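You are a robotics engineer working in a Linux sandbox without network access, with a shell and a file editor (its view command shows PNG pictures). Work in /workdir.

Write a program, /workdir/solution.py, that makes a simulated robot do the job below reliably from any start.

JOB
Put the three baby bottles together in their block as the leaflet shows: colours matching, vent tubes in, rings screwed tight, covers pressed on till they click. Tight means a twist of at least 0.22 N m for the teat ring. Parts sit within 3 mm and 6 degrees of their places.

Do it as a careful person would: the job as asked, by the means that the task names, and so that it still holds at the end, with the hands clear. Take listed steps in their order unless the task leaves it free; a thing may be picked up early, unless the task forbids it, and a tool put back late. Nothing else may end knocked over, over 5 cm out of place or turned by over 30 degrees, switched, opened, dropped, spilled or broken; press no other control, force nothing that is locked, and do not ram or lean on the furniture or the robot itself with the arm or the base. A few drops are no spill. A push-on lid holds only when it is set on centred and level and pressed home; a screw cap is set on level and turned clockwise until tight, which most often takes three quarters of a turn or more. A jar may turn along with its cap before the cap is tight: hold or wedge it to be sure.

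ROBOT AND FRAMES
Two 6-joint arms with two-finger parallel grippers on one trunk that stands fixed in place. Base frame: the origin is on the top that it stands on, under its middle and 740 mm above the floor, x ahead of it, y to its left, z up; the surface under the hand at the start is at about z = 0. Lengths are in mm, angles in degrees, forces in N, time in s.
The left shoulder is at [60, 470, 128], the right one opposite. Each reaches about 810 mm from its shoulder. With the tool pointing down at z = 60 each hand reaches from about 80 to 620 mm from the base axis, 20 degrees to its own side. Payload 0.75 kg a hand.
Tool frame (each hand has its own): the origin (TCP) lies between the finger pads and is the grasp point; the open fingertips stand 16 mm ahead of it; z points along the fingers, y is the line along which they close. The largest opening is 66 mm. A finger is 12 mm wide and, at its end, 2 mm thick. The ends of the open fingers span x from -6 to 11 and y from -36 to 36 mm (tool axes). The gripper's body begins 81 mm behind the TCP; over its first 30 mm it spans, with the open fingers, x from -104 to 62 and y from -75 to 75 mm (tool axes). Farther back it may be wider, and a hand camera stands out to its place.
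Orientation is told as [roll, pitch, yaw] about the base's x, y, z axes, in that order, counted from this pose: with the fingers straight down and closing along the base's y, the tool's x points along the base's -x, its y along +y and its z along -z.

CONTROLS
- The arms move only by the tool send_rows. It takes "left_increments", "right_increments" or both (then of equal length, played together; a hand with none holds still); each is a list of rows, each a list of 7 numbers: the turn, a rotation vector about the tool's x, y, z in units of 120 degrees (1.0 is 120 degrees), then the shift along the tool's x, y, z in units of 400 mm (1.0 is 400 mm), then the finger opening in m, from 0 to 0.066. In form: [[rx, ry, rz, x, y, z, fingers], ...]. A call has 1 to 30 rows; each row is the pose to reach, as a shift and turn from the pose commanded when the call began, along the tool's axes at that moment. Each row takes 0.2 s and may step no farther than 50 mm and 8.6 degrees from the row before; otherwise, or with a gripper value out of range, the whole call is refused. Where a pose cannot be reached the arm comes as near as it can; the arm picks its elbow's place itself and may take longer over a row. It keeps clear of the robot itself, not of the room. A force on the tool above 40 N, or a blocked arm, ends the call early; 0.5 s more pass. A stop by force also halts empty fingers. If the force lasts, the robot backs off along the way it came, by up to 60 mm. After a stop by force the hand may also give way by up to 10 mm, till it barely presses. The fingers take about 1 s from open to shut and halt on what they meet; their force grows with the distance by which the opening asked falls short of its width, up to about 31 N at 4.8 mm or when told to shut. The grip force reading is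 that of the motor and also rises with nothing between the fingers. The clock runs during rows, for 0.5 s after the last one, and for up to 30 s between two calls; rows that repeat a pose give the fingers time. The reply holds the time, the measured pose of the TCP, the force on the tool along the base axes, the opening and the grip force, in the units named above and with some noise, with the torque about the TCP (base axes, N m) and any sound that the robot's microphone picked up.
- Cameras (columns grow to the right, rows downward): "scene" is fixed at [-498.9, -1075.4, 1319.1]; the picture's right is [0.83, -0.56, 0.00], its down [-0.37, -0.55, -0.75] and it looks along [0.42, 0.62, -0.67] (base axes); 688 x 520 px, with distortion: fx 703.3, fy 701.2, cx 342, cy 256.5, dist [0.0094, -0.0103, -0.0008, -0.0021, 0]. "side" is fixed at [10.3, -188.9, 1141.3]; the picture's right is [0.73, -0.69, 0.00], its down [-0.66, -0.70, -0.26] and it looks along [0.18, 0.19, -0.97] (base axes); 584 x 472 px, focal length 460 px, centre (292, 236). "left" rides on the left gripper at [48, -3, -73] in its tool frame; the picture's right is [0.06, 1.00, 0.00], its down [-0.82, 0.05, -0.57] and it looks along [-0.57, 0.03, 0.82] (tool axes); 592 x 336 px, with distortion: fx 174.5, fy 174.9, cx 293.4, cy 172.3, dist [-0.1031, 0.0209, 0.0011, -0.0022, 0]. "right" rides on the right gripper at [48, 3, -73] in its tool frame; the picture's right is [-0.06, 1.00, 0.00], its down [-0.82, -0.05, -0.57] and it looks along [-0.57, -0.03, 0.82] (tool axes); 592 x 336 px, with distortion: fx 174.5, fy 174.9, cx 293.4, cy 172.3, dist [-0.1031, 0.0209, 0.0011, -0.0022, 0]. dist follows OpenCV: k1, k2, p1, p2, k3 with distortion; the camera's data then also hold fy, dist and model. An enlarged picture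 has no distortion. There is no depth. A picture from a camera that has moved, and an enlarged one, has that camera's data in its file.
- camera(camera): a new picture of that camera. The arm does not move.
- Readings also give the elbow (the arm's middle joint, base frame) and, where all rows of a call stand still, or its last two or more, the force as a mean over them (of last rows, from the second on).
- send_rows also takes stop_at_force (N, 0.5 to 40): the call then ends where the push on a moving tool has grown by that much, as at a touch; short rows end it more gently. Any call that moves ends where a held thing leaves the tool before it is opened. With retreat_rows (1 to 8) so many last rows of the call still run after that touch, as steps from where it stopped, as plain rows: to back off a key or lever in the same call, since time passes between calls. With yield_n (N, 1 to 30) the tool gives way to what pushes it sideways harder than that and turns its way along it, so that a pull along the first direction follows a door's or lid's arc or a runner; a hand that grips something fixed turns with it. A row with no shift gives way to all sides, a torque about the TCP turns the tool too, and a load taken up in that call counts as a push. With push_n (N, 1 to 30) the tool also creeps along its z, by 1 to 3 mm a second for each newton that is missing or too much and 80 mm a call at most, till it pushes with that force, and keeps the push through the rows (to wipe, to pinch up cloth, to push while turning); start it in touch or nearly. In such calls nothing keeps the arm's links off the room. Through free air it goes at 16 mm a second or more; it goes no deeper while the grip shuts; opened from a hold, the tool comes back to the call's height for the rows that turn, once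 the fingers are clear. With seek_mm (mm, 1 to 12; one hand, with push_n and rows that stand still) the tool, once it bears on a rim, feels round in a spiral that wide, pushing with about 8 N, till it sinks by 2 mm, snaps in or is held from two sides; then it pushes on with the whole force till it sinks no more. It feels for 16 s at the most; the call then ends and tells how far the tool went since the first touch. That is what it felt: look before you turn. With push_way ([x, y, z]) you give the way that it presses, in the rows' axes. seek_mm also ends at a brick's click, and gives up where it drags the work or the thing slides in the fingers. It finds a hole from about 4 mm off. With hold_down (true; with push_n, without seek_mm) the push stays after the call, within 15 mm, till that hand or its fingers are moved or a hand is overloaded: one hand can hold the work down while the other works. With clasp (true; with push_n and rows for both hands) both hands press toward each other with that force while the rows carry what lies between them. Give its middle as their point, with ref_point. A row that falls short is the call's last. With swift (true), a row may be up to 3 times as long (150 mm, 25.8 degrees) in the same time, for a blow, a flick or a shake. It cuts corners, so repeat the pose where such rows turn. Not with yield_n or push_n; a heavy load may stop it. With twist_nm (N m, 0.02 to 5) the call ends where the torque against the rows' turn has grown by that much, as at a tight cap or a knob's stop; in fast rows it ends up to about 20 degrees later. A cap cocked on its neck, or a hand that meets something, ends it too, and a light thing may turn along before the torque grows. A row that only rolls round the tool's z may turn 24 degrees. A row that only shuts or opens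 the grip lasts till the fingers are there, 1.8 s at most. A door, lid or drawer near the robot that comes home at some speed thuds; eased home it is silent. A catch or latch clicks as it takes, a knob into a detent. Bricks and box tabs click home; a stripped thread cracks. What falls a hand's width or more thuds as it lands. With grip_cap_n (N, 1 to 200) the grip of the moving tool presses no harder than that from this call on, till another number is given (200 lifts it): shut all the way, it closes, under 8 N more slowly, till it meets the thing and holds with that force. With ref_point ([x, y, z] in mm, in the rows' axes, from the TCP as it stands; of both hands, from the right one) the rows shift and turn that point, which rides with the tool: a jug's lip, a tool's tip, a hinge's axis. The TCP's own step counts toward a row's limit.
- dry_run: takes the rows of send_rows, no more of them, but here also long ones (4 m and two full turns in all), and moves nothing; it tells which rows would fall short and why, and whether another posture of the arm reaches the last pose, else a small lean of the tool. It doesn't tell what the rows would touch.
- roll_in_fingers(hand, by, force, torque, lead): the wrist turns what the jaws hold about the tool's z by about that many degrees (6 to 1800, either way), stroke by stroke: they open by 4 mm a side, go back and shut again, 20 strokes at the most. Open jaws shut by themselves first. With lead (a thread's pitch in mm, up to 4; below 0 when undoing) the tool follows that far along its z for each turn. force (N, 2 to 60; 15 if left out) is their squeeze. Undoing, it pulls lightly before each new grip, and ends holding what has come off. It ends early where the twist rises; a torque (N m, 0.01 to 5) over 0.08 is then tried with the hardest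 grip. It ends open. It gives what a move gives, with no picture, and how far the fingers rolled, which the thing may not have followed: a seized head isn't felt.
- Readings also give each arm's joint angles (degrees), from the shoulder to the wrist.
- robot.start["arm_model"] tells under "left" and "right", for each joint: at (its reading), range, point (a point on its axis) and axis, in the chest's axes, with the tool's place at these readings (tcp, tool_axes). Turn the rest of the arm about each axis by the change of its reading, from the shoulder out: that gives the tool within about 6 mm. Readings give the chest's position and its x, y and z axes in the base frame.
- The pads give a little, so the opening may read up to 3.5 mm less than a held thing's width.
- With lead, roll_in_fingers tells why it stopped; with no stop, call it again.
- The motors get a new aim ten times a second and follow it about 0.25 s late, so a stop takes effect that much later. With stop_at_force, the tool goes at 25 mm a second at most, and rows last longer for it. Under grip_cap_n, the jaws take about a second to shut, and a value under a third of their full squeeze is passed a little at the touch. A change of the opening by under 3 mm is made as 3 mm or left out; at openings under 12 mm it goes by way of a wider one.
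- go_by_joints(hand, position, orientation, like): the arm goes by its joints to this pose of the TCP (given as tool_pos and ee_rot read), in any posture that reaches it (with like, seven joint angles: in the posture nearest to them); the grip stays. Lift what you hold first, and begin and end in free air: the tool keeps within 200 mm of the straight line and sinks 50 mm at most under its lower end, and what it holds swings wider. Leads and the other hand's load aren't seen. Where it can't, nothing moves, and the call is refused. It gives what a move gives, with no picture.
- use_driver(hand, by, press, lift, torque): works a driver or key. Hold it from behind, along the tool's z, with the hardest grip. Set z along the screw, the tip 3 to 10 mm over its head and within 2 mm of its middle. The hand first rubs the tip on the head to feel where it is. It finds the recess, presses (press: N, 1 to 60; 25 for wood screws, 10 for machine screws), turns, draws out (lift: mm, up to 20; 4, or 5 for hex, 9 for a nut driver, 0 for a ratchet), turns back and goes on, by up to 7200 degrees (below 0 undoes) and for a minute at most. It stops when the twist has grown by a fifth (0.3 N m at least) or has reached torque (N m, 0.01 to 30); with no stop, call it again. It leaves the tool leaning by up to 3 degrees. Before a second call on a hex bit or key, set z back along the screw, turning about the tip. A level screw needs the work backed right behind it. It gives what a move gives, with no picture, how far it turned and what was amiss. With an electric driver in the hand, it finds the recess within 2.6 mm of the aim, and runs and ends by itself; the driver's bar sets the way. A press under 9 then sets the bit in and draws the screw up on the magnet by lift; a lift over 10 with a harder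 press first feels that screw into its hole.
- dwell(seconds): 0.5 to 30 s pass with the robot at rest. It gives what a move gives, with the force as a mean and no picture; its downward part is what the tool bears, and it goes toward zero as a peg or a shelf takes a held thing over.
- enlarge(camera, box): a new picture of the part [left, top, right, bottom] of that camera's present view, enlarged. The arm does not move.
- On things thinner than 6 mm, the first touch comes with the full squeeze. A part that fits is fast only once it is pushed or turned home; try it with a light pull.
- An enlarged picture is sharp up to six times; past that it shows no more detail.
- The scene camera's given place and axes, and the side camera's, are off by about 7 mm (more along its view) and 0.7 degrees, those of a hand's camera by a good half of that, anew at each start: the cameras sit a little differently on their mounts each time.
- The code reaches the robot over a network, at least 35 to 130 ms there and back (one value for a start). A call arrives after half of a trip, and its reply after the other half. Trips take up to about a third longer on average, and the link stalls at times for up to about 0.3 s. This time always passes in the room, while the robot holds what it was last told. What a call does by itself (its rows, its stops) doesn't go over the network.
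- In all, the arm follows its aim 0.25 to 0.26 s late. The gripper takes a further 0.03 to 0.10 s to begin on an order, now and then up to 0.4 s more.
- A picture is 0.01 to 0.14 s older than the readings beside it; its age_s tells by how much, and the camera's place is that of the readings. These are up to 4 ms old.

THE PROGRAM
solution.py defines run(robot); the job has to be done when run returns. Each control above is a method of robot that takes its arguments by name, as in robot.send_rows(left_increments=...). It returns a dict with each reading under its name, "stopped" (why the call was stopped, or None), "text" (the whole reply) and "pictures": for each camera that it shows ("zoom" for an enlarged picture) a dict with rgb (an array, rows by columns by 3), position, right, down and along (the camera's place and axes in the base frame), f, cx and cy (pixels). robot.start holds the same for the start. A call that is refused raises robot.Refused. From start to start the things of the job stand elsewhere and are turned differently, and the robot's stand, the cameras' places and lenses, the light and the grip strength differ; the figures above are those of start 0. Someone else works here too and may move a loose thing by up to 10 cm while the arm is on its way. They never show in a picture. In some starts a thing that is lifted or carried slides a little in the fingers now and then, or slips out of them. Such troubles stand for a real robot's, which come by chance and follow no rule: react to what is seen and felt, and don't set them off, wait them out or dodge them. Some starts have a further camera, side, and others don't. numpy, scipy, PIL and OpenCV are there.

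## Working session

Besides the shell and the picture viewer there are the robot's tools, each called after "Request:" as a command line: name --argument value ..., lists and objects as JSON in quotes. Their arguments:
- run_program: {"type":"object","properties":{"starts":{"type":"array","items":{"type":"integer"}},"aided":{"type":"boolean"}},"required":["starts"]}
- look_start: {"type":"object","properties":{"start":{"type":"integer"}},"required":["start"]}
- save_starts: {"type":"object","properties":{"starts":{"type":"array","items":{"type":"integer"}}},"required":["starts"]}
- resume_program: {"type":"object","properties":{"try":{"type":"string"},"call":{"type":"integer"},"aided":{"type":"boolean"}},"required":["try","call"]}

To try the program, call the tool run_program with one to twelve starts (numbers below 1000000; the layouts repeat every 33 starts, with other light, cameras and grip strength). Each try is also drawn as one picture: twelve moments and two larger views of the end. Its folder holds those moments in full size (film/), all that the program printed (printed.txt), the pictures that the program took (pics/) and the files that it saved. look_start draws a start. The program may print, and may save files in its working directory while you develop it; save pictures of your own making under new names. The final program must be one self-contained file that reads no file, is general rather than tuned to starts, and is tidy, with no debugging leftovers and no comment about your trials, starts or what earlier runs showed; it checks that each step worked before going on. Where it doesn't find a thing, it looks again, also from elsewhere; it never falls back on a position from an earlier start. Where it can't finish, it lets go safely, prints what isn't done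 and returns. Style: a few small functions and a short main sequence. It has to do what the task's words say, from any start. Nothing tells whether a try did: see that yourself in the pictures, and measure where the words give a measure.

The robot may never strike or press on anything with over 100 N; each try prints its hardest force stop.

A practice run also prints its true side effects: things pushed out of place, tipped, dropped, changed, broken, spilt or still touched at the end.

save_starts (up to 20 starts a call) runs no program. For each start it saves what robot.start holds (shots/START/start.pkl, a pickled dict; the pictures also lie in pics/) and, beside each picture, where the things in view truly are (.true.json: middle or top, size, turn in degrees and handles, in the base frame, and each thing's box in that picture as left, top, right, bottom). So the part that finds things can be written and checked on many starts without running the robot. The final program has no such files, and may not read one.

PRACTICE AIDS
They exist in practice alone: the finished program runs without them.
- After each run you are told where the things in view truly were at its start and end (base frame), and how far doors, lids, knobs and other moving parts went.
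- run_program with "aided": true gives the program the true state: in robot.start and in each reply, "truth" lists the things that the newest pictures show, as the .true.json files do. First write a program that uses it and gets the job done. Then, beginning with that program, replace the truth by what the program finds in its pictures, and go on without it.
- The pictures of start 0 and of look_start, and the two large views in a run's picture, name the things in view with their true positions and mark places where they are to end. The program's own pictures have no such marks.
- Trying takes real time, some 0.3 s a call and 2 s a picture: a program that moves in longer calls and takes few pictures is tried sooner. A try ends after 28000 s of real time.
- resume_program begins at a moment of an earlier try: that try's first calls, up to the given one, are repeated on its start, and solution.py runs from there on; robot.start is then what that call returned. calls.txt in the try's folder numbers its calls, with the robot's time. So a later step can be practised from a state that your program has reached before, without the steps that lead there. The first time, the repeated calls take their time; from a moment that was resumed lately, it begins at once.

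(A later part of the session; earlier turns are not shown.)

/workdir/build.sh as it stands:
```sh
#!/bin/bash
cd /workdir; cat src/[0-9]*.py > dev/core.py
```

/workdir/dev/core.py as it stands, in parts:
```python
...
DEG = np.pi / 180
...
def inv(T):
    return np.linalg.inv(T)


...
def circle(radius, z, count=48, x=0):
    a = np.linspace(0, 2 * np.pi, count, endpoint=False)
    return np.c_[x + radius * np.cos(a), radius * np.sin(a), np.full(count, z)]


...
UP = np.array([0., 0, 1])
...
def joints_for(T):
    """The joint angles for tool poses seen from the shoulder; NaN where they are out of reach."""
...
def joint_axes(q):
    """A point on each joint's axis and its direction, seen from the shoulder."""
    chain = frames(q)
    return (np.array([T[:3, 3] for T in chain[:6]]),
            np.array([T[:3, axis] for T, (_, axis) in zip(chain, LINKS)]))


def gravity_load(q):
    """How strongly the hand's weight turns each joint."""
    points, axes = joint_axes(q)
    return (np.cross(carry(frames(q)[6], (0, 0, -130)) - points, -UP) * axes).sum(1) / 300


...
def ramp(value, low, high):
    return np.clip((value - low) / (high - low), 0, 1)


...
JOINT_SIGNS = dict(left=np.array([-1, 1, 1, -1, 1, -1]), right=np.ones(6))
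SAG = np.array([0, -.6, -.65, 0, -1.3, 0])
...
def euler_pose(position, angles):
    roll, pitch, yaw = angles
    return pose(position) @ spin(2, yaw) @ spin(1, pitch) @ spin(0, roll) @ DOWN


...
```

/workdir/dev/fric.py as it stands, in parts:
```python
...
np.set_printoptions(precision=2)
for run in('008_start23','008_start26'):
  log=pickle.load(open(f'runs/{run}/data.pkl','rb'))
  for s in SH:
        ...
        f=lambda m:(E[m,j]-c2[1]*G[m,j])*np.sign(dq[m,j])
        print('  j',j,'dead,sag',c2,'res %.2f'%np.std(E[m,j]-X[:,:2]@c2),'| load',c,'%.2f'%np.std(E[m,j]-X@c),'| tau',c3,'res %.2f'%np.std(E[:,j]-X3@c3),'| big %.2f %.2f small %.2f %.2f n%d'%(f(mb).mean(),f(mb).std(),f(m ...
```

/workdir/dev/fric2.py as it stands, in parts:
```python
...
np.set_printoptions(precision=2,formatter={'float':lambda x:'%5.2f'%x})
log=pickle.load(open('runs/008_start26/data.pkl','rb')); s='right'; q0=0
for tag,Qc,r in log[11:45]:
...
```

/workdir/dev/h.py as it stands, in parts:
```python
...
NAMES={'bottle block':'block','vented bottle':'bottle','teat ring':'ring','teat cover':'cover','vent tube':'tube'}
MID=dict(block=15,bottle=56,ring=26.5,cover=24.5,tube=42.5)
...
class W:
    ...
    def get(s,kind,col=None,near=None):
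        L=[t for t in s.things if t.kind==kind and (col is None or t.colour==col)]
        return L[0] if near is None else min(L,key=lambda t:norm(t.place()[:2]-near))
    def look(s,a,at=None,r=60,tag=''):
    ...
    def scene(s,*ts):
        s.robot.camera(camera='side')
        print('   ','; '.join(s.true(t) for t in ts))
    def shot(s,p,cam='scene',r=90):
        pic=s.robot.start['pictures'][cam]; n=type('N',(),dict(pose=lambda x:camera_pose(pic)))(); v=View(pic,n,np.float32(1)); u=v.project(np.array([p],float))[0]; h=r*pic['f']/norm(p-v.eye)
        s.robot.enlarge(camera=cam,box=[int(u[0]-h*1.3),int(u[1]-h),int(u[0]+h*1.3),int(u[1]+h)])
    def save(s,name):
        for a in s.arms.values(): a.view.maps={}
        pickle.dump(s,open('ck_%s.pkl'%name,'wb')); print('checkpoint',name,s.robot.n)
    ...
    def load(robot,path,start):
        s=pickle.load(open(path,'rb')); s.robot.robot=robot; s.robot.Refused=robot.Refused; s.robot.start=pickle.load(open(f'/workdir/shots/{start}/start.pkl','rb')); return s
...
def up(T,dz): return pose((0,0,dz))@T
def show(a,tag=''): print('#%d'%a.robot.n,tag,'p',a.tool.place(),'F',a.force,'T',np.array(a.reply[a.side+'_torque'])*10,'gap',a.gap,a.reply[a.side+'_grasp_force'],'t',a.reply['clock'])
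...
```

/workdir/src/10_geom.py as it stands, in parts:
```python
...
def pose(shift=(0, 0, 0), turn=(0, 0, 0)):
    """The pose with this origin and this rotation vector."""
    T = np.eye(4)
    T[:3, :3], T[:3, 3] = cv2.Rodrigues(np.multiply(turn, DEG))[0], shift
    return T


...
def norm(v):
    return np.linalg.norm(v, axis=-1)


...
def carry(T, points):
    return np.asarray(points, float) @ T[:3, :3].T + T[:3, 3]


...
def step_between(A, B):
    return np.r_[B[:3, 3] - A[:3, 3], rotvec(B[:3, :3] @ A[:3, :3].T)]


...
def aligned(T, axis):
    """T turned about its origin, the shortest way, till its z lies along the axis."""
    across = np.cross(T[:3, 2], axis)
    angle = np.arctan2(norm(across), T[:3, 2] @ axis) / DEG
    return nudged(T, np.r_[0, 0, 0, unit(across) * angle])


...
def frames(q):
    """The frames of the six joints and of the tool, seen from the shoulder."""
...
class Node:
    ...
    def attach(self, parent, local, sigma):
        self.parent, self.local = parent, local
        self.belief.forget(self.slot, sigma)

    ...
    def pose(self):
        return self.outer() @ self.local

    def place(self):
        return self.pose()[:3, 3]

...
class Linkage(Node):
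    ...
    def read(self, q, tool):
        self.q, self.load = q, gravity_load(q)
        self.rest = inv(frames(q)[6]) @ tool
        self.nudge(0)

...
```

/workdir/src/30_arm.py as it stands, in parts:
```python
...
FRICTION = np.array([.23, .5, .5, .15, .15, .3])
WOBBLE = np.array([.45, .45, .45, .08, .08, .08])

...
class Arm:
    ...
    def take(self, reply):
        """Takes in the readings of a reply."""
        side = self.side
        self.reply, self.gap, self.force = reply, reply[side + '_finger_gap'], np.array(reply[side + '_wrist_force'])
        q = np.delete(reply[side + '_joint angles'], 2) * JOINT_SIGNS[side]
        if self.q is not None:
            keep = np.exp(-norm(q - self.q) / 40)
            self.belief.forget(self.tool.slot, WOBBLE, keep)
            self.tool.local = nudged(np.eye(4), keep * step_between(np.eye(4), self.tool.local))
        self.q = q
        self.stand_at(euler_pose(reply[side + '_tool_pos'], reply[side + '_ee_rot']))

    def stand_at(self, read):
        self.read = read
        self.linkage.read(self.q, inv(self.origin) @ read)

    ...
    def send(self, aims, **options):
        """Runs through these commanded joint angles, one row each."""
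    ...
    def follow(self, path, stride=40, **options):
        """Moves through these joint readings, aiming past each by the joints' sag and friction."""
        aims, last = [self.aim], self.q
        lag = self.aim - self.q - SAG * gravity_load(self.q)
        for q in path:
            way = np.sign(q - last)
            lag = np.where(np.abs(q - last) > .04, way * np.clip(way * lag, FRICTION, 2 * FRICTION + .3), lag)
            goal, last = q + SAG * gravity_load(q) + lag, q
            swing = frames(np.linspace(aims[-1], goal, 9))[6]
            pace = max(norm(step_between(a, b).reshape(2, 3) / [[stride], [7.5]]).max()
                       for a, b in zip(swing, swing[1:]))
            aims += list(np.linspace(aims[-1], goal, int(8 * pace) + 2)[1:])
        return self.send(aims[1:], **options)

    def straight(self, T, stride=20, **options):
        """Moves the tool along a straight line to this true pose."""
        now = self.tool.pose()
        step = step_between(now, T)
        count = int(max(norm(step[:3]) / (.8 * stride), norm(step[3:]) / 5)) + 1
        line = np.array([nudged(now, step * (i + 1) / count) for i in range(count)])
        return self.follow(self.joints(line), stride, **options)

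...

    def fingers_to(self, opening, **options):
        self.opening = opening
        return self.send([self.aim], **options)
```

View /workdir/v/a.png

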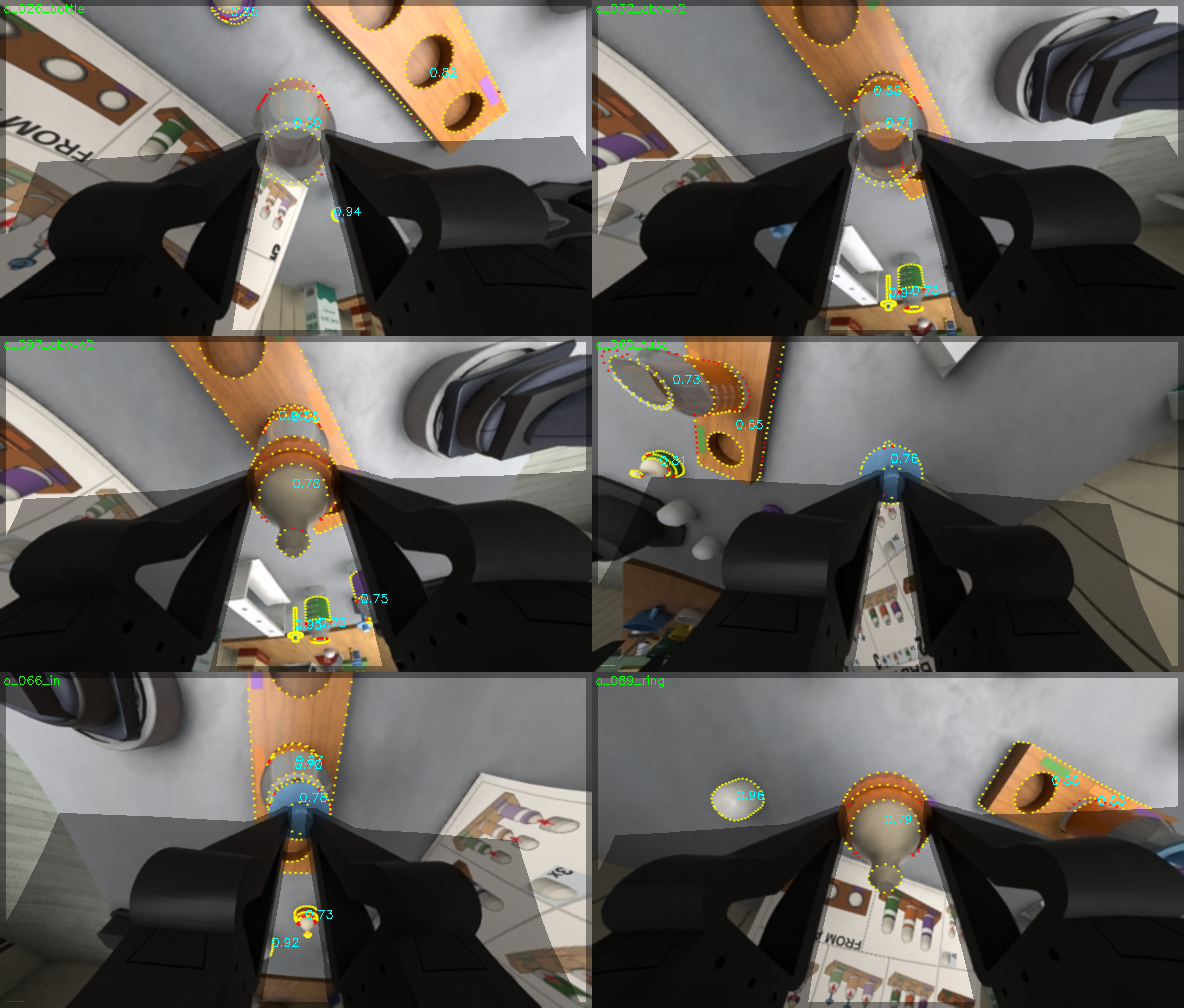

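```bash
cd /workdir; cat > solution.py <<'E'
import sys; sys.path.insert(0,'/workdir/dev')
from h import *
def run(robot):
    w=W.load(robot,'/workdir/runs/009_start2/ck_e.pkl',2); L,R=w.arms['left'],w.arms['right']
    blk=w.get('block'); bot=w.get('bottle','orange'); ring=w.get('ring','orange'); tube=w.get('tube',near=(181,-27))
    for i in range(5):
        r=w.robot.roll_in_fingers(hand='right',by=120,force=20,torque=.3,lead=3); R.take(r); show(R,'roll'); w.scene(ring,bot,tube)
        if i==0: print(r['text'])
    w.shot(bot.place()+[0,0,100])
E
echo
```

```text
(no output)
```

Request:
resume_program --try "009_start2" --call 107 --aided true

```text
start 2: the program ran to its end; ended at 328 s after 11 calls; force stops 0; side effects: none; picture: runs/010_start2/film.png
truly, at the start (base frame, mm): bottle block middle [181.0, -27.0, 15.0], turned -76.0 degrees; vented bottle middle [129.0, 274.0, 56.0], turned -119.0 degrees; vent tube middle [146.0, 389.0, 53.0], turned -101.0 degrees; vented bottle middle [332.0, -97.0, 56.0], turned 174.0 degrees; vent tube middle [376.0, 80.0, 43.0], turned 152.0 degrees; vented bottle middle [245.0, 348.0, 56.0], turned -83.0 degrees; vent tube middle [323.0, 427.0, 43.0], turned 68.0 degrees; teat ring middle [318.0, -219.0, 27.0], turned -161.0 degrees; teat cover middle [152.0, -353.0, 25.0], turned 148.0 degrees; teat ring middle [295.0, -301.0, 27.0], turned 178.0 degrees; teat cover middle [436.0, -454.0, 25.0], turned 99.0 degrees; teat ring middle [108.0, -250.0, 27.0], turned -106.0 degrees; teat cover middle [228.0, -437.0, 25.0], turned -130.0 degrees; bottle leaflet middle [539.0, -146.0, 133.0], turned -83.0 degrees; tube stand middle [355.0, 280.0, 42.0], turned -90.0 degrees
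truly, at the end (base frame, mm): bottle block middle [181.0, -27.0, 15.0], turned -76.0 degrees; vented bottle middle [129.0, 274.0, 56.0], turned -119.0 degrees; vent tube middle [146.0, 389.0, 53.0], turned -101.0 degrees; vented bottle middle [182.0, -27.0, 64.0], turned 156.0 degrees; vent tube middle [181.0, -26.0, 93.0], turned 87.0 degrees; vented bottle middle [245.0, 348.0, 56.0], turned -83.0 degrees; vent tube middle [323.0, 427.0, 43.0], turned 68.0 degrees; teat ring middle [318.0, -219.0, 27.0], turned -161.0 degrees; teat cover middle [152.0, -353.0, 25.0], turned 148.0 degrees; teat ring middle [182.0, -27.0, 139.0], turned 52.0 degrees; teat cover middle [436.0, -454.0, 25.0], turned 99.0 degrees; teat ring middle [108.0, -250.0, 27.0], turned -106.0 degrees; teat cover middle [228.0, -437.0, 25.0], turned -130.0 degrees; tube stand middle [355.0, 280.0, 42.0], turned -90.0 degrees; bottle leaflet middle [539.0, -146.0, 133.0], turned -83.0 degrees; spare teats box middle [675.0, 470.0, 75.0], turned -83.0 degrees
] true [180. -26. 139.] yaw 92 tilt 0; bottle est [180.2 -26.4  64.3] true [180. -26.  64.] yaw -169 tilt 0; tube est [180.6 -28.2  92.6] true [181. -26.  93.] yaw 122 tilt 0
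clock: 102.4
left_tool_pos: [295.2, 303.3, 252.8]
left_ee_rot: [-4.4, 1.9, -37.5]
left_wrist_force: [2.2, -2.0, 0.4]
left_mean force: [1.73, -1.68, 0.86]
left_torque: [0.01, 0.03, 0.08]
left_finger_gap: 39.8
left_grasp_force: 0.0
left_joint angles: [32.4, -11.9, 0.0, 98.5, 4.2, 95.7, -4.7]
left_elbow: [56.9, 471.9, 434.0]
right_tool_pos: [186.0, -32.1, 124.6]
right_ee_rot: [-0.3, -3.0, -48.4]
right_wrist_force: [1.6, 1.3, 2.5]
right_mean force: [0.99, 1.05, 3.49]
right_torque: [-0.1, -0.02, 0.1]
right_finger_gap: 65.6
right_grasp_force: 0.0
right_joint angles: [75.0, 22.1, 0.0, 79.4, -2.4, 80.4, 123.8]
right_elbow: [103.0, -308.2, 383.9]
chest position: [0.1, -0.1, 128.0]
chest axes: [[1.0, 0.0, 0.0], [0.0, 1.0, 0.0], [0.0, 0.0, 1.0]]
fingers rolled: 120.0
strokes: 2
  #110 roll_in_fingers: fingers rolled: 33.0 | strokes: 4 | stopped: the arm has no room for the strokes
#110 roll p [181.4 -28.2 113.8] F [0.2 0.3 3. ] T [ 0.8 -1.7  1.2] gap 46.8 17.3 t 157.5
    ring est [181.7 -26.7 121.3] true [181. -29. 139.] yaw 60 tilt 1; bottle est [180.2 -26.4  64.3] true [181. -28.  64.] yaw 164 tilt 1; tube est [180.6 -28.2  92.6] true [182. -28.  93.] yaw 96 tilt 1
  #112 roll_in_fingers: fingers rolled: 3.0 | strokes: 3 | stopped: the arm has no room for the strokes
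#112 roll p [183.1 -28.8 109.8] F [-1.9 -1.6  2. ] T [ 1.3  1.2 -0.1] gap 51.0 16.8 t 210.7
    ring est [183.6 -27.2 117.2] true [182. -27. 139.] yaw 56 tilt 0; bottle est [180.2 -26.4  64.3] true [182. -27.  64.] yaw 160 tilt 0; tube est [180.6 -28.2  92.6] true [182. -27.  93.] yaw 91 tilt 0
  #114 roll_in_fingers: fingers rolled: 3.0 | strokes: 3 | stopped: the arm has no room for the strokes
#114 roll p [184.3 -29.7 105.7] F [-1.9 -2.   2.3] T [ 1.4 -1.6 -0.1] gap 51.6 18.7 t 267.7
    ring est [184.9 -28.1 113.1] true [185. -28. 139.] yaw 54 tilt 1; bottle est [180.2 -26.4  64.3] true [183. -27.  64.] yaw 158 tilt 1; tube est [180.6 -28.2  92.6] true [184. -27.  93.] yaw 89 tilt 1
  #116 roll_in_fingers: fingers rolled: 3.0 | strokes: 3
#116 roll p [186.4 -31.   92. ] F [-1.  -2.2  1.7] T [1.  0.2 0. ] gap 65.6 0.0 t 327.6
    ring est [187.1 -29.3  99.4] true [182. -27. 139.] yaw 52 tilt 0; bottle est [180.2 -26.4  64.3] true [182. -27.  64.] yaw 156 tilt 0; tube est [180.6 -28.2  92.6] true [181. -26.  93.] yaw 87 tilt 0
```

```bash
cd /workdir; cat >> dev/h.py <<'E'
def raw(a,rows,**k):
    r=a.robot.send_rows(**{a.side+'_increments':[[0,0,t/120,0,0,z/400,a.opening/1000] for t,z in rows]},**k); a.take(r); return r
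def yaws(w,*ts):
    w.robot.camera(camera='side'); o=[]
    for t in ts:
        c=carry(t.pose(),(0,0,MID[t.kind])); u=min([u for u in w.robot.truth if NAMES.get(u['name'])==t.kind],key=lambda u:norm(u['centre'][:2]-c[:2])); o.append('%s %s y%d t%d'%(t.kind,np.int32(u['centre']),u['yaw'],u['tilt']))
    print('     ',' '.join(o))
def sh2(a,tag=''): print('#%d'%a.robot.n,tag,'p',a.tool.place(),'F',a.force,'Tz %.2f'%a.reply[a.side+'_torque'][2],'roll',a.q[5],'gap',a.gap,'t',a.reply['clock'])
E
cat > solution.py <<'E'
import sys; sys.path.insert(0,'/workdir/dev')
from h import *
def run(robot):
    w=W.load(robot,'/workdir/runs/009_start2/ck_e.pkl',2); L,R=w.arms['left'],w.arms['right']
    blk=w.get('block'); bot=w.get('bottle','orange'); ring=w.get('ring','orange'); tube=w.get('tube',near=(181,-27))
    raw(R,[(0,0)]*6,push_n=22); sh2(R,'push'); yaws(w,ring,bot,blk)
    for i in range(8):
        raw(R,[(5,0),(10,0),(15,0),(20,0)],push_n=22); sh2(R,'turn'); yaws(w,ring,bot)
    w.shot(bot.place()+[0,0,100])
E
echo
```

```text
(no output)
```

Request:
resume_program --try "009_start2" --call 107 --aided true

```text
start 2: the program ran to its end; ended at 109 s after 19 calls; force stops 0; side effects: feed orange ring is still touched; picture: runs/011_start2/film.png
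truly, at the start (base frame, mm): bottle block middle [181.0, -27.0, 15.0], turned -76.0 degrees; vented bottle middle [129.0, 274.0, 56.0], turned -119.0 degrees; vent tube middle [146.0, 389.0, 53.0], turned -101.0 degrees; vented bottle middle [332.0, -97.0, 56.0], turned 174.0 degrees; vent tube middle [376.0, 80.0, 43.0], turned 152.0 degrees; vented bottle middle [245.0, 348.0, 56.0], turned -83.0 degrees; vent tube middle [323.0, 427.0, 43.0], turned 68.0 degrees; teat ring middle [318.0, -219.0, 27.0], turned -161.0 degrees; teat cover middle [152.0, -353.0, 25.0], turned 148.0 degrees; teat ring middle [295.0, -301.0, 27.0], turned 178.0 degrees; teat cover middle [436.0, -454.0, 25.0], turned 99.0 degrees; teat ring middle [108.0, -250.0, 27.0], turned -106.0 degrees; teat cover middle [228.0, -437.0, 25.0], turned -130.0 degrees; bottle leaflet middle [539.0, -146.0, 133.0], turned -83.0 degrees; tube stand middle [355.0, 280.0, 42.0], turned -90.0 degrees
truly, at the end (base frame, mm): bottle block middle [181.0, -27.0, 15.0], turned -76.0 degrees; vented bottle middle [129.0, 274.0, 56.0], turned -119.0 degrees; vent tube middle [146.0, 389.0, 53.0], turned -101.0 degrees; vented bottle middle [182.0, -23.0, 65.0], turned -168.0 degrees; vent tube middle [184.0, -20.0, 94.0], turned 124.0 degrees; vented bottle middle [245.0, 348.0, 56.0], turned -83.0 degrees; vent tube middle [323.0, 427.0, 43.0], turned 68.0 degrees; teat ring middle [318.0, -219.0, 27.0], turned -161.0 degrees; teat cover middle [152.0, -353.0, 25.0], turned 148.0 degrees; teat ring middle [184.0, -17.0, 140.0], turned 49.0 degrees; teat cover middle [436.0, -454.0, 25.0], turned 99.0 degrees; teat ring middle [108.0, -250.0, 27.0], turned -106.0 degrees; teat cover middle [228.0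, -437.0, 25.0], turned -130.0 degrees; tube stand middle [355.0, 280.0, 42.0], turned -90.0 degrees; bottle leaflet middle [539.0, -146.0, 133.0], turned -83.0 degrees; spare teats box middle [675.0, 470.0, 75.0], turned -83.0 degrees
#108 push p [182.3 -22.3 132. ] F [ 1.6 -1.5 22.7] Tz 0.05 roll 3.6 gap 47.6 t 96.7
      ring [181 -22 140] y-148 t2 bottle [181 -25  65] y-167 t2 block [181 -27  15] y-76 t0
#110 turn p [183.6 -22.7 131.3] F [ 1.4 -0.9 25.9] Tz 0.14 roll 23.3 gap 47.6 t 98.2
      ring [182 -22 140] y-168 t2 bottle [181 -25  64] y-167 t2
#112 turn p [183.8 -24.4 130.3] F [ 1.4 -1.7 27.2] Tz 0.15 roll 43.6 gap 47.6 t 99.7
      ring [182 -23 140] y171 t1 bottle [181 -25  64] y-168 t1
#114 turn p [183.7 -25.9 129.6] F [ -1.1 -10.4  22.2] Tz 0.15 roll 63.3 gap 47.6 t 101.3
      ring [181 -24 139] y151 t1 bottle [181 -25  64] y-168 t1
#116 turn p [183.6 -26.4 128.9] F [ 1.1 -6.5 26.4] Tz 0.12 roll 83.7 gap 47.6 t 102.8
      ring [181 -24 139] y130 t1 bottle [181 -25  64] y-168 t1
#118 turn p [183.5 -26.8 128.6] F [-0.4 -9.3 24.6] Tz 0.13 roll 103.5 gap 47.6 t 104.2
      ring [181 -23 139] y110 t1 bottle [181 -25  64] y-168 t1
#120 turn p [183.3 -26.4 128.4] F [-0.4 -8.6 27.7] Tz 0.14 roll 123.5 gap 47.6 t 105.8
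      ring [181 -22 139] y89 t2 bottle [181 -24  64] y-168 t2
#122 turn p [183.3 -25.1 128.4] F [-0.4 -8.1 22.5] Tz 0.08 roll 143.5 gap 47.6 t 107.2
      ring [182 -19 140] y69 t3 bottle [182 -23  65] y-167 t3
#124 turn p [183.9 -23.9 127.8] F [-0.3 -7.  23. ] Tz 0.09 roll 163.4 gap 47.2 t 108.9
      ring [184 -17 140] y49 t4 bottle [182 -23  65] y-168 t4
```

```bash
cd /workdir; head -12 $(ls -d runs/* | tail -1)/printed.txt
```

```text
#108 push p [182.3 -22.3 132. ] F [ 1.6 -1.5 22.7] Tz 0.05 roll 3.6 gap 47.6 t 96.7
      ring [181 -22 140] y-148 t2 bottle [181 -25  65] y-167 t2 block [181 -27  15] y-76 t0
#110 turn p [183.6 -22.7 131.3] F [ 1.4 -0.9 25.9] Tz 0.14 roll 23.3 gap 47.6 t 98.2
      ring [182 -22 140] y-168 t2 bottle [181 -25  64] y-167 t2
#112 turn p [183.8 -24.4 130.3] F [ 1.4 -1.7 27.2] Tz 0.15 roll 43.6 gap 47.6 t 99.7
      ring [182 -23 140] y171 t1 bottle [181 -25  64] y-168 t1
#114 turn p [183.7 -25.9 129.6] F [ -1.1 -10.4  22.2] Tz 0.15 roll 63.3 gap 47.6 t 101.3
      ring [181 -24 139] y151 t1 bottle [181 -25  64] y-168 t1
#116 turn p [183.6 -26.4 128.9] F [ 1.1 -6.5 26.4] Tz 0.12 roll 83.7 gap 47.6 t 102.8
      ring [181 -24 139] y130 t1 bottle [181 -25  64] y-168 t1
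#118 turn p [183.5 -26.8 128.6] F [-0.4 -9.3 24.6] Tz 0.13 roll 103.5 gap 47.6 t 104.2
      ring [181 -23 139] y110 t1 bottle [181 -25  64] y-168 t1
```

```bash
cd /workdir; cat > dev/fric3.py <<'E'
import sys; sys.path.insert(0,'/workdir/dev')
from core import *
import pickle
np.set_printoptions(precision=2,suppress=True,linewidth=200)
for run in('008_start26','008_start23'):
  log=pickle.load(open(f'runs/{run}/data.pkl','rb'))
  for s,y in(('left',470),('right',-470)):
    O=pose((60,y,128)); D=[]; q0=0
    for tag,Qc,r in log:
        T=inv(O)@euler_pose(r[s+'_tool_pos'],r[s+'_ee_rot']); q=joints_for(T); P,A=joint_axes(q); F=np.array(r[s+'_wrist_force']); M=np.array(r[s+'_torque'])
        tau=-((np.cross(T[:3,3]-P,F)/1000+M)*A).sum(1); D.append((Qc[s]*JOINT_SIGNS[s]-q,tau,gravity_load(q),q-q0,Qc[s]*JOINT_SIGNS[s],np.full(6,['big','wait','mid','small'].index(tag)))); q0=q
    D=np.array(D)[1:]; k=np.abs(D[:,0]).max(1)<4; D=D[k]
    for j in range(6):
        X=np.c_[D[:,1,j],D[:,2,j],D[:,0,j]*0+1]; c=np.linalg.lstsq(X,D[:,0,j],rcond=None)[0]; e=D[:,0,j]-X@c
        m=D[:,5,0]==2; X2=np.c_[np.sign(D[m,3,j]),D[m,2,j],np.sign(D[m,3,j])*np.abs(D[m,2,j]),np.ones(m.sum())]; c2=np.linalg.lstsq(X2,D[m,0,j],rcond=None)[0]; c3=np.linalg.lstsq(X2,D[m,1,j],rcond=None)[0]
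        print(run[-2:],s[0],j,'E~tau,G,1',c,'res %.2f'%e.std(),'| E~sg,G,sg|G|,1',c2,'res %.2f'%(D[m,0,j]-X2@c2).std(),'| tau',c3,'res %.2f'%(D[m,1,j]-X2@c3).std())
E
python3 dev/fric3.py | head -18
```

```text
26 l 0 E~tau,G,1 [ 0.5   0.   -0.01] res 0.24 | E~sg,G,sg|G|,1 [0.28 0.   0.   0.01] res 0.16 | tau [ 0.17  0.    0.   -0.05] res 0.23
26 l 1 E~tau,G,1 [ 0.12 -0.49 -0.01] res 0.55 | E~sg,G,sg|G|,1 [ 0.11 -0.66  0.4   0.15] res 0.15 | tau [ 0.89 -0.02 -0.41 -0.32] res 1.04
26 l 2 E~tau,G,1 [ 0.17  2.87 -3.73] res 0.30 | E~sg,G,sg|G|,1 [-0.55  4.36  0.96 -5.29] res 0.31 | tau [ 3.93 -0.07 -1.93  0.01] res 0.95
26 l 3 E~tau,G,1 [ 0.3  -3.7   0.02] res 0.18 | E~sg,G,sg|G|,1 [ 0.18 -5.63 -4.08  0.03] res 0.11 | tau [ 0.06 -3.48 -2.41 -0.02] res 0.13
26 l 4 E~tau,G,1 [-0.02 -3.66  0.1 ] res 0.24 | E~sg,G,sg|G|,1 [ 0.08 -2.61  1.39  0.11] res 0.23 | tau [-0.87  1.07 13.82  0.11] res 1.32
26 l 5 E~tau,G,1 [ 2.88  0.   -0.01] res 0.25 | E~sg,G,sg|G|,1 [ 0.3   0.   -0.    0.05] res 0.19 | tau [ 0.08  0.    0.   -0.  ] res 0.02
26 r 0 E~tau,G,1 [0.45 0.   0.01] res 0.21 | E~sg,G,sg|G|,1 [0.2  0.   0.   0.05] res 0.11 | tau [0.13 0.   0.   0.  ] res 0.19
26 r 1 E~tau,G,1 [ 0.2  -0.38 -0.08] res 0.40 | E~sg,G,sg|G|,1 [-0.03 -1.05  0.46  0.5 ] res 0.13 | tau [ 1.04 -0.38 -0.59 -0.08] res 0.76
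26 r 2 E~tau,G,1 [ 0.19  0.06 -0.75] res 0.22 | E~sg,G,sg|G|,1 [-0.1  -0.01  0.53 -0.65] res 0.19 | tau [-3.14  1.93  4.62 -2.01] res 0.67
26 r 3 E~tau,G,1 [ 0.17 -2.07 -0.01] res 0.19 | E~sg,G,sg|G|,1 [ 0.1   1.71  8.44 -0.05] res 0.15 | tau [-0.01 -4.6   4.99 -0.  ] res 0.17
26 r 4 E~tau,G,1 [ 0.01 -1.   -0.01] res 0.21 | E~sg,G,sg|G|,1 [ 0.18 -0.3  -0.22 -0.07] res 0.17 | tau [ 0.37 -3.9  -9.01  0.04] res 0.90
26 r 5 E~tau,G,1 [3.3  0.   0.02] res 0.22 | E~sg,G,sg|G|,1 [ 0.38  0.   -0.    0.07] res 0.21 | tau [ 0.1   0.    0.   -0.01] res 0.03
23 l 0 E~tau,G,1 [0.37 0.   0.  ] res 0.21 | E~sg,G,sg|G|,1 [0.2  0.   0.   0.02] res 0.10 | tau [ 0.2  0.   0.  -0. ] res 0.37
23 l 1 E~tau,G,1 [ 0.05 -0.78  0.28] res 0.55 | E~sg,G,sg|G|,1 [-0.24 -0.75  0.61  0.19] res 0.13 | tau [ 1.02  0.09 -0.42 -0.46] res 1.23
23 l 2 E~tau,G,1 [ 0.2   0.14 -0.79] res 0.24 | E~sg,G,sg|G|,1 [-0.02  0.86  0.56 -1.58] res 0.21 | tau [ 4.56  0.17 -2.23 -0.21] res 0.92
23 l 3 E~tau,G,1 [ 0.18 -2.35 -0.02] res 0.19 | E~sg,G,sg|G|,1 [ 0.19 -0.2   1.97 -0.01] res 0.12 | tau [  0.08 -11.34 -14.52  -0.01] res 0.16
23 l 4 E~tau,G,1 [-0.03 -2.2  -0.01] res 0.20 | E~sg,G,sg|G|,1 [ 0.09 -1.43  0.61  0.01] res 0.16 | tau [-0.91  1.95 14.02  0.04] res 1.48
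23 l 5 E~tau,G,1 [ 2.87  0.   -0.  ] res 0.20 | E~sg,G,sg|G|,1 [ 0.27  0.   -0.    0.  ] res 0.16 | tau [ 0.08  0.   -0.    0.  ] res 0.03
```

```bash
cd /workdir; cat > dev/fric4.py <<'E'
import sys; sys.path.insert(0,'/workdir/dev')
from core import *
import pickle
im=np.full((600,1200,3),255,np.uint8)
for run in('008_start26','008_start23'):
  log=pickle.load(open(f'runs/{run}/data.pkl','rb'))
  for s,y in(('left',470),('right',-470)):
    O=pose((60,y,128)); q0=None
    for tag,Qc,r in log:
        T=inv(O)@euler_pose(r[s+'_tool_pos'],r[s+'_ee_rot']); q=joints_for(T)
        if q0 is not None and tag in('small','wait','mid'):
            x=Qc[s]*JOINT_SIGNS[s]-q0-SAG*gravity_load(q); d=q-q0
            if tag=='mid': k=np.sign(d)*np.maximum(np.abs(d)-.7,0); x=x-k; d=d-k
            for j in range(6):
                if abs(x[j])<2 and abs(d[j])<1.4: cv2.circle(im,(int(200+400*(j%3)+100*x[j]),int(150+300*(j//3)-100*d[j])),2,{'small':(200,0,0),'wait':(0,0,255),'mid':(0,160,0)}[tag],-1)
        q0=q
for j in range(6):
    cx,cy=200+400*(j%3),150+300*(j//3); cv2.line(im,(cx-190,cy),(cx+190,cy),0); cv2.line(im,(cx,cy-140),(cx,cy+140),0); cv2.line(im,(cx-130,cy+130),(cx+130,cy-130),(200,200,200))
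    for t in(-1,-.5,.5,1): cv2.line(im,(int(cx+100*t),cy-5),(int(cx+100*t),cy+5),0)
cv2.imwrite('v/a.png',im)
E
python3 dev/fric4.py
```

```text
(no output)
```

View /workdir/v/a.png

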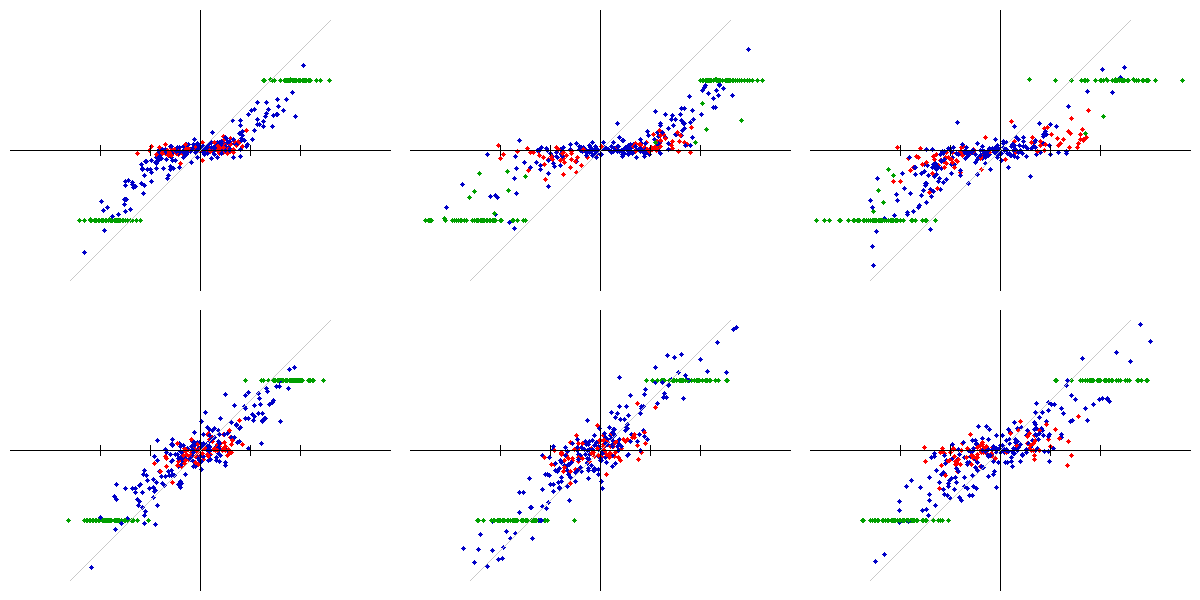

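```bash
cd /workdir; python3 - <<'E'
p='src/30_arm.py'; s=open(p).read()
s=s.replace("WOBBLE =","GIVE = np.array([1.33, .216, .23, .73, 1.54, 5.5])\nWOBBLE =",1)
s=s.replace("""        self.q = q
        self.stand_at(euler_pose(reply[side + '_tool_pos'], reply[side + '_ee_rot']))
""","""        read = euler_pose(reply[side + '_tool_pos'], reply[side + '_ee_rot'])
        finer = joints_for(inv(self.origin) @ read)
        self.q = finer if np.abs(finer - q).max() < .5 else q
        self.stand_at(read)
""")
s=s.replace("""            way = np.sign(q - last)
            lag = np.where(np.abs(q - last) > .04, way * np.clip(way * lag, FRICTION, 2 * FRICTION + .3), lag)
""","""            way = np.sign(q - last)
            lag += ramp(np.abs(q - last), .02, .3) * (way * np.clip(way * lag, .7 * FRICTION, 2 * FRICTION + .3) - lag)
""")
s=s.replace('''    def fingers_to(''','''    def trim(self, point, goal):
        """Brings a point that rides with the tool over the goal, by the two wrist joints that stick least."""
        points, axes = joint_axes(self.q)
        sweep = np.cross(axes, point - self.origin[:3, 3] - points)[3:5, :2].T * DEG
        turn = np.linalg.solve(sweep.T @ sweep + .2 * np.eye(2), sweep.T @ (goal - point)[:2])
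        return self.follow([self.q + np.r_[0, 0, 0, turn, 0]])

    def bearing(self, force):
        """How far past its place each joint has to aim to press straight down with this force."""
        points, axes = joint_axes(self.q)
        return GIVE * (np.cross(frames(self.q)[6][:3, 3] - points, -UP * force / 1000) * axes).sum(1)

    def fingers_to(''')
open(p,'w').write(s)
E
./build.sh; cat > solution.py <<'E'
import sys; sys.path.insert(0,'/workdir/dev')
from h import *
def run(robot):
    w=W.load(robot,'/workdir/runs/009_start2/ck_e.pkl',2); L,R=w.arms['left'],w.arms['right']
    blk=w.get('block'); bot=w.get('bottle','orange'); ring=w.get('ring','orange'); tube=w.get('tube',near=(181,-27))
    E6=np.eye(6)[5]
    def press(F):
        base=R.q+SAG*gravity_load(R.q); R.send(np.linspace(R.aim,base+R.bearing(F),5)[1:]); sh2(R,'press'); yaws(w,ring,bot,blk)
    def turn(d,n,**k):
        R.send([R.aim+E6*d*(i+1)/n for i in range(n)],**k); sh2(R,'turn'); print('     lag',R.aim-R.q); yaws(w,ring,bot)
    def regrip():
        R.send(np.linspace(R.aim,R.q+SAG*gravity_load(R.q),4)[1:]); R.fingers_to(60); sh2(R,'open'); ring.attach(bot,pose((0,0,105)),[.3,.3,1,.3,.3,0]); R.held=None
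        R.straight(up(R.tool.pose(),3)); R.send([R.aim+E6*(-150-R.aim[5])*(i+1)/16 for i in range(16)]); w.look(R,tag='re'); print(ring.local[:3,3])
        T=aligned(R.tool.pose(),-UP); T[:3,3]=carry(ring.pose(),(0,0,18)); R.straight(T); R.trim(R.tool.place(),T[:3,3]); print('off',step_between(R.tool.pose(),T)); R.fingers_to(0); sh2(R,'shut')
    press(22); turn(80,8); turn(80,8); regrip(); press(22)
    for i in range(10):
        turn(30,5,twist_nm=.3)
        if R.reply['stopped']: break
    raw(R,[(0,0)]*3); sh2(R,'still'); yaws(w,ring,bot)
    for i in range(4): raw(R,[(2,0),(2,0)]); sh2(R,'more'); yaws(w,ring,bot)
    w.shot(bot.place()+[0,0,100]); w.save('f')
E
echo
```

```text
(no output)
```

Request:
resume_program --try "009_start2" --call 107 --aided true

```text
start 2: the program ran to its end; ended at 136 s after 47 calls; force stops 0; side effects: feed orange ring is still touched; picture: runs/012_start2/film.png
truly, at the start (base frame, mm): bottle block middle [181.0, -27.0, 15.0], turned -76.0 degrees; vented bottle middle [129.0, 274.0, 56.0], turned -119.0 degrees; vent tube middle [146.0, 389.0, 53.0], turned -101.0 degrees; vented bottle middle [332.0, -97.0, 56.0], turned 174.0 degrees; vent tube middle [376.0, 80.0, 43.0], turned 152.0 degrees; vented bottle middle [245.0, 348.0, 56.0], turned -83.0 degrees; vent tube middle [323.0, 427.0, 43.0], turned 68.0 degrees; teat ring middle [318.0, -219.0, 27.0], turned -161.0 degrees; teat cover middle [152.0, -353.0, 25.0], turned 148.0 degrees; teat ring middle [295.0, -301.0, 27.0], turned 178.0 degrees; teat cover middle [436.0, -454.0, 25.0], turned 99.0 degrees; teat ring middle [108.0, -250.0, 27.0], turned -106.0 degrees; teat cover middle [228.0, -437.0, 25.0], turned -130.0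 degrees; bottle leaflet middle [539.0, -146.0, 133.0], turned -83.0 degrees; tube stand middle [355.0, 280.0, 42.0], turned -90.0 degrees
truly, at the end (base frame, mm): bottle block middle [181.0, -27.0, 15.0], turned -76.0 degrees; vented bottle middle [129.0, 274.0, 56.0], turned -119.0 degrees; vent tube middle [146.0, 389.0, 53.0], turned -101.0 degrees; vented bottle middle [180.0, -26.0, 64.0], turned -174.0 degrees; vent tube middle [181.0, -25.0, 92.0], turned 118.0 degrees; vented bottle middle [245.0, 348.0, 56.0], turned -83.0 degrees; vent tube middle [323.0, 427.0, 43.0], turned 68.0 degrees; teat ring middle [318.0, -219.0, 27.0], turned -161.0 degrees; teat cover middle [152.0, -353.0, 25.0], turned 148.0 degrees; teat ring middle [180.0, -25.0, 136.0], turned 104.0 degrees; teat cover middle [436.0, -454.0, 25.0], turned 99.0 degrees; teat ring middle [108.0, -250.0, 27.0], turned -106.0 degrees; teat cover middle [228.0, -437.0, 25.0], turned -130.0 degrees; tube stand middle [355.0, 280.0, 42.0], turned -90.0 degrees; bottle leaflet middle [539.0, -146.0, 133.0], turned -83.0 degrees; spare teats box middle [675.0, 470.0, 75.0], turned -83.0 degrees
ng [180 -25 138] y-8 t0 bottle [180 -26  64] y-170 t0
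#128 turn p [179.7 -26.2 127.8] F [ 1.1  1.1 17.7] Tz 0.12 roll -59.43849537715644 gap 48.8 t 118.0
     lag [ 0.1  1.1  0.8 -0.   0.1  0.5]
      ring [180 -26 138] y-38 t0 bottle [180 -26  64] y-170 t0
#130 turn p [180.2 -25.9 127.4] F [ 0.8  0.5 17.4] Tz 0.13 roll -29.63841247161757 gap 48.8 t 119.7
     lag [ 0.2  1.   0.9 -0.   0.1  0.7]
      ring [180 -26 137] y-68 t0 bottle [180 -26  64] y-171 t0
#132 turn p [180.6 -26.  127.1] F [ 1.5  0.  16.4] Tz 0.14 roll 0.38223425123052934 gap 48.8 t 121.4
     lag [ 0.2  1.   0.8 -0.   0.2  0.6]
      ring [180 -26 137] y-98 t0 bottle [180 -26  64] y-171 t0
#134 turn p [180.9 -26.5 127. ] F [ 0.3 -2.2 15.9] Tz 0.15 roll 30.360002516333417 gap 48.8 t 123.1
     lag [0.2 0.9 0.8 0.  0.1 0.7]
      ring [179 -26 137] y-128 t0 bottle [180 -26  64] y-171 t0
#136 turn p [181.3 -26.7 126.7] F [ 0.4 -2.4 16.1] Tz 0.16 roll 60.48489477021784 gap 48.8 t 124.8
     lag [0.3 1.  0.7 0.  0.2 0.5]
      ring [179 -26 137] y-158 t0 bottle [180 -26  64] y-172 t0
#138 turn p [181.4 -26.9 126.4] F [ 0.5 -1.8 16.3] Tz 0.12 roll 90.18697721417405 gap 48.8 t 126.5
     lag [0.3 0.9 0.7 0.  0.1 0.8]
      ring [179 -25 137] y172 t0 bottle [180 -26  64] y-172 t0
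#140 turn p [181.4 -27.2 126.1] F [ 1.1  0.5 16.9] Tz 0.10 roll 120.16023730624052 gap 48.8 t 128.2
     lag [ 0.3  0.9  0.8  0.  -0.   0.9]
      ring [180 -25 136] y142 t1 bottle [180 -26  64] y-173 t1
#142 turn p [181.2 -27.7 125.5] F [ 0.9  0.5 16.2] Tz 0.12 roll 150.42942510419553 gap 48.8 t 129.8
     lag [ 0.3  0.8  0.7  0.1 -0.1  0.6]
      ring [180 -25 136] y112 t0 bottle [180 -26  64] y-173 t0
#144 still p [181.2 -27.7 125.5] F [ 1.9 -0.5 16.7] Tz 0.05 roll 150.5266881133039 gap 48.8 t 131.1
      ring [180 -25 136] y112 t0 bottle [180 -26  64] y-173 t0
#146 more p [181.1 -27.8 125.5] F [-0.1 -2.8 16.1] Tz 0.18 roll 152.49153109990263 gap 48.8 t 132.3
      ring [180 -25 136] y110 t0 bottle [180 -26  64] y-173 t0
#148 more p [181.1 -27.7 125.5] F [ 0.2 -3.9 15.6] Tz 0.12 roll 154.43002048363834 gap 48.8 t 133.4
      ring [180 -25 136] y108 t0 bottle [180 -26  64] y-174 t0
#150 more p [181.1 -27.7 125.5] F [-0.7 -3.1 15.2] Tz 0.13 roll 156.4117675990196 gap 48.8 t 134.5
      ring [180 -25 136] y106 t0 bottle [180 -26  64] y-174 t0
#152 more p [181.1 -27.7 125.5] F [-0.1 -3.8 15.3] Tz 0.11 roll 158.47244917695195 gap 48.8 t 135.6
      ring [180 -25 136] y104 t0 bottle [180 -26  64] y-174 t0
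checkpoint f 154
```

```bash
cd /workdir; head -c 2500 $(ls -d runs/* | tail -1)/printed.txt
```

```text
#108 press p [181.4 -25.6 131.9] F [ 0.5  0.1 19.5] Tz -0.06 roll 3.6792681659384585 gap 47.6 t 96.3
      ring [180 -26 140] y-148 t1 bottle [180 -27  64] y-166 t1 block [181 -27  15] y-76 t0
#110 turn p [182.7 -27.6 130.5] F [ 0.5  1.  20.9] Tz 0.14 roll 82.95619398762639 gap 47.6 t 98.6
     lag [ 0.2  1.1  0.8  0.1 -0.4  0.6]
      ring [180 -26 139] y132 t0 bottle [180 -26  64] y-168 t0
#112 turn p [182.3 -27.7 129.9] F [-0.2 -1.6 19.4] Tz 0.14 roll 162.8860323386485 gap 47.6 t 100.9
     lag [ 0.1  1.1  0.8  0.2 -0.4  0.7]
      ring [182 -24 139] y52 t1 bottle [181 -25  64] y-168 t1
#115 open p [182.9 -27.5 130.1] F [0.4 1.7 1.6] Tz 0.03 roll 163.1564475484593 gap 60.4 t 103.2
#118 re 
[  0.   -0.2 103.6]
off [ 0.1 -0.2  0.6  0.2 -0.2 -0.2]
#121 shut p [179.7 -27.  129.1] F [1.8 4.5 5.6] Tz 0.07 roll -148.98817468452876 gap 48.8 t 111.4
#122 press p [180.2 -26.8 128.9] F [ 0.  -1.1 19.9] Tz 0.02 roll -149.00128969416045 gap 48.8 t 112.8
      ring [180 -25 138] y51 t0 bottle [180 -26  64] y-169 t0 block [181 -27  15] y-76 t0
#124 turn p [180.1 -26.9 128.6] F [-1.4 -6.3 17.6] Tz 0.17 roll -119.67774333003399 gap 48.8 t 114.5
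     lag [ 0.1  1.1  0.9 -0.  -0.3  0.7]
      ring [180 -25 138] y22 t0 bottle [180 -26  64] y-169 t0
#126 turn p [179.8 -26.3 128.3] F [-0.2 -1.5 17.9] Tz 0.10 roll -89.79736337234039 gap 48.8 t 116.3
     lag [ 0.1  1.1  0.8 -0.   0.   0.8]
      ring [180 -25 138] y-8 t0 bottle [180 -26  64] y-170 t0
#128 turn p [179.7 -26.2 127.8] F [ 1.1  1.1 17.7] Tz 0.12 roll -59.43849537715644 gap 48.8 t 118.0
     lag [ 0.1  1.1  0.8 -0.   0.1  0.5]
      ring [180 -26 138] y-38 t0 bottle [180 -26  64] y-170 t0
#130 turn p [180.2 -25.9 127.4] F [ 0.8  0.5 17.4] Tz 0.13 roll -29.63841247161757 gap 48.8 t 119.7
     lag [ 0.2  1.   0.9 -0.   0.1  0.7]
      ring [180 -26 137] y-68 t0 bottle [180 -26  64] y-171 t0
#132 turn p [180.6 -26.  127.1] F [ 1.5  0.  16.4] Tz 0.14 roll 0.38223425123052934 gap 48.8 t 121.4
     lag [ 0.2  1.   0.8 -0.   0.2  0.6]
      ring [180 -26 137] y-98 t0 bottle [180 -26  64] y-171 t0
#134 turn p [180.9 -26.5 127. ] F [ 0.3 -2.2 15.9] Tz 0.15 roll 30.360002516333417 gap 48.8 t 123.1
     lag [0.2 0.9 0.8 0.  0.1 0.7]
      ring [179 -26 137] y-128 t0 bottle [180 -26  64] y-171 t0
#136 turn p [181.3 -26.7 126.7] F [ 0.4 -2.4 16.1] Tz 0.16 roll 60.48489477021784 gap 48.8 t 124.8
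     lag [0.3 1.  0.7 0.  0.2 0.5]
      ring [179 -26 137] y-158 t0 bottle [180 -26  64] y-172 t0
#138 turn p [181.4 -26.9 126.4] F [
```

```bash
cd /workdir; tail -2 runs/012_start2/calls.txt; sed -i "s/'roll',a.q\[5\]/'roll %.1f'%a.q[5]/" dev/h.py; python3 - <<'E'
s=open('solution.py').read()
s=s.replace("009_start2/ck_e","012_start2/ck_f").replace("print('     lag',R.aim-R.q); ","")
i=s.index("    press(22); turn(80")
s=s[:i]+'''    regrip(); press(22)
    for i in range(20):
        turn(15,3,twist_nm=.3)
        if R.reply['stopped'] or R.reply['right_torque'][2]>.4: break
    raw(R,[(0,0)]*3); sh2(R,'still'); yaws(w,ring,bot)
    for i in range(4): raw(R,[(2,0),(2,0)]); sh2(R,'more'); yaws(w,ring,bot)
    w.shot(bot.place()+[0,0,100]); w.save('g')
'''
open('solution.py','w').write(s)
E
```

```text
153 135.8 s camera
154 135.9 s enlarge
```

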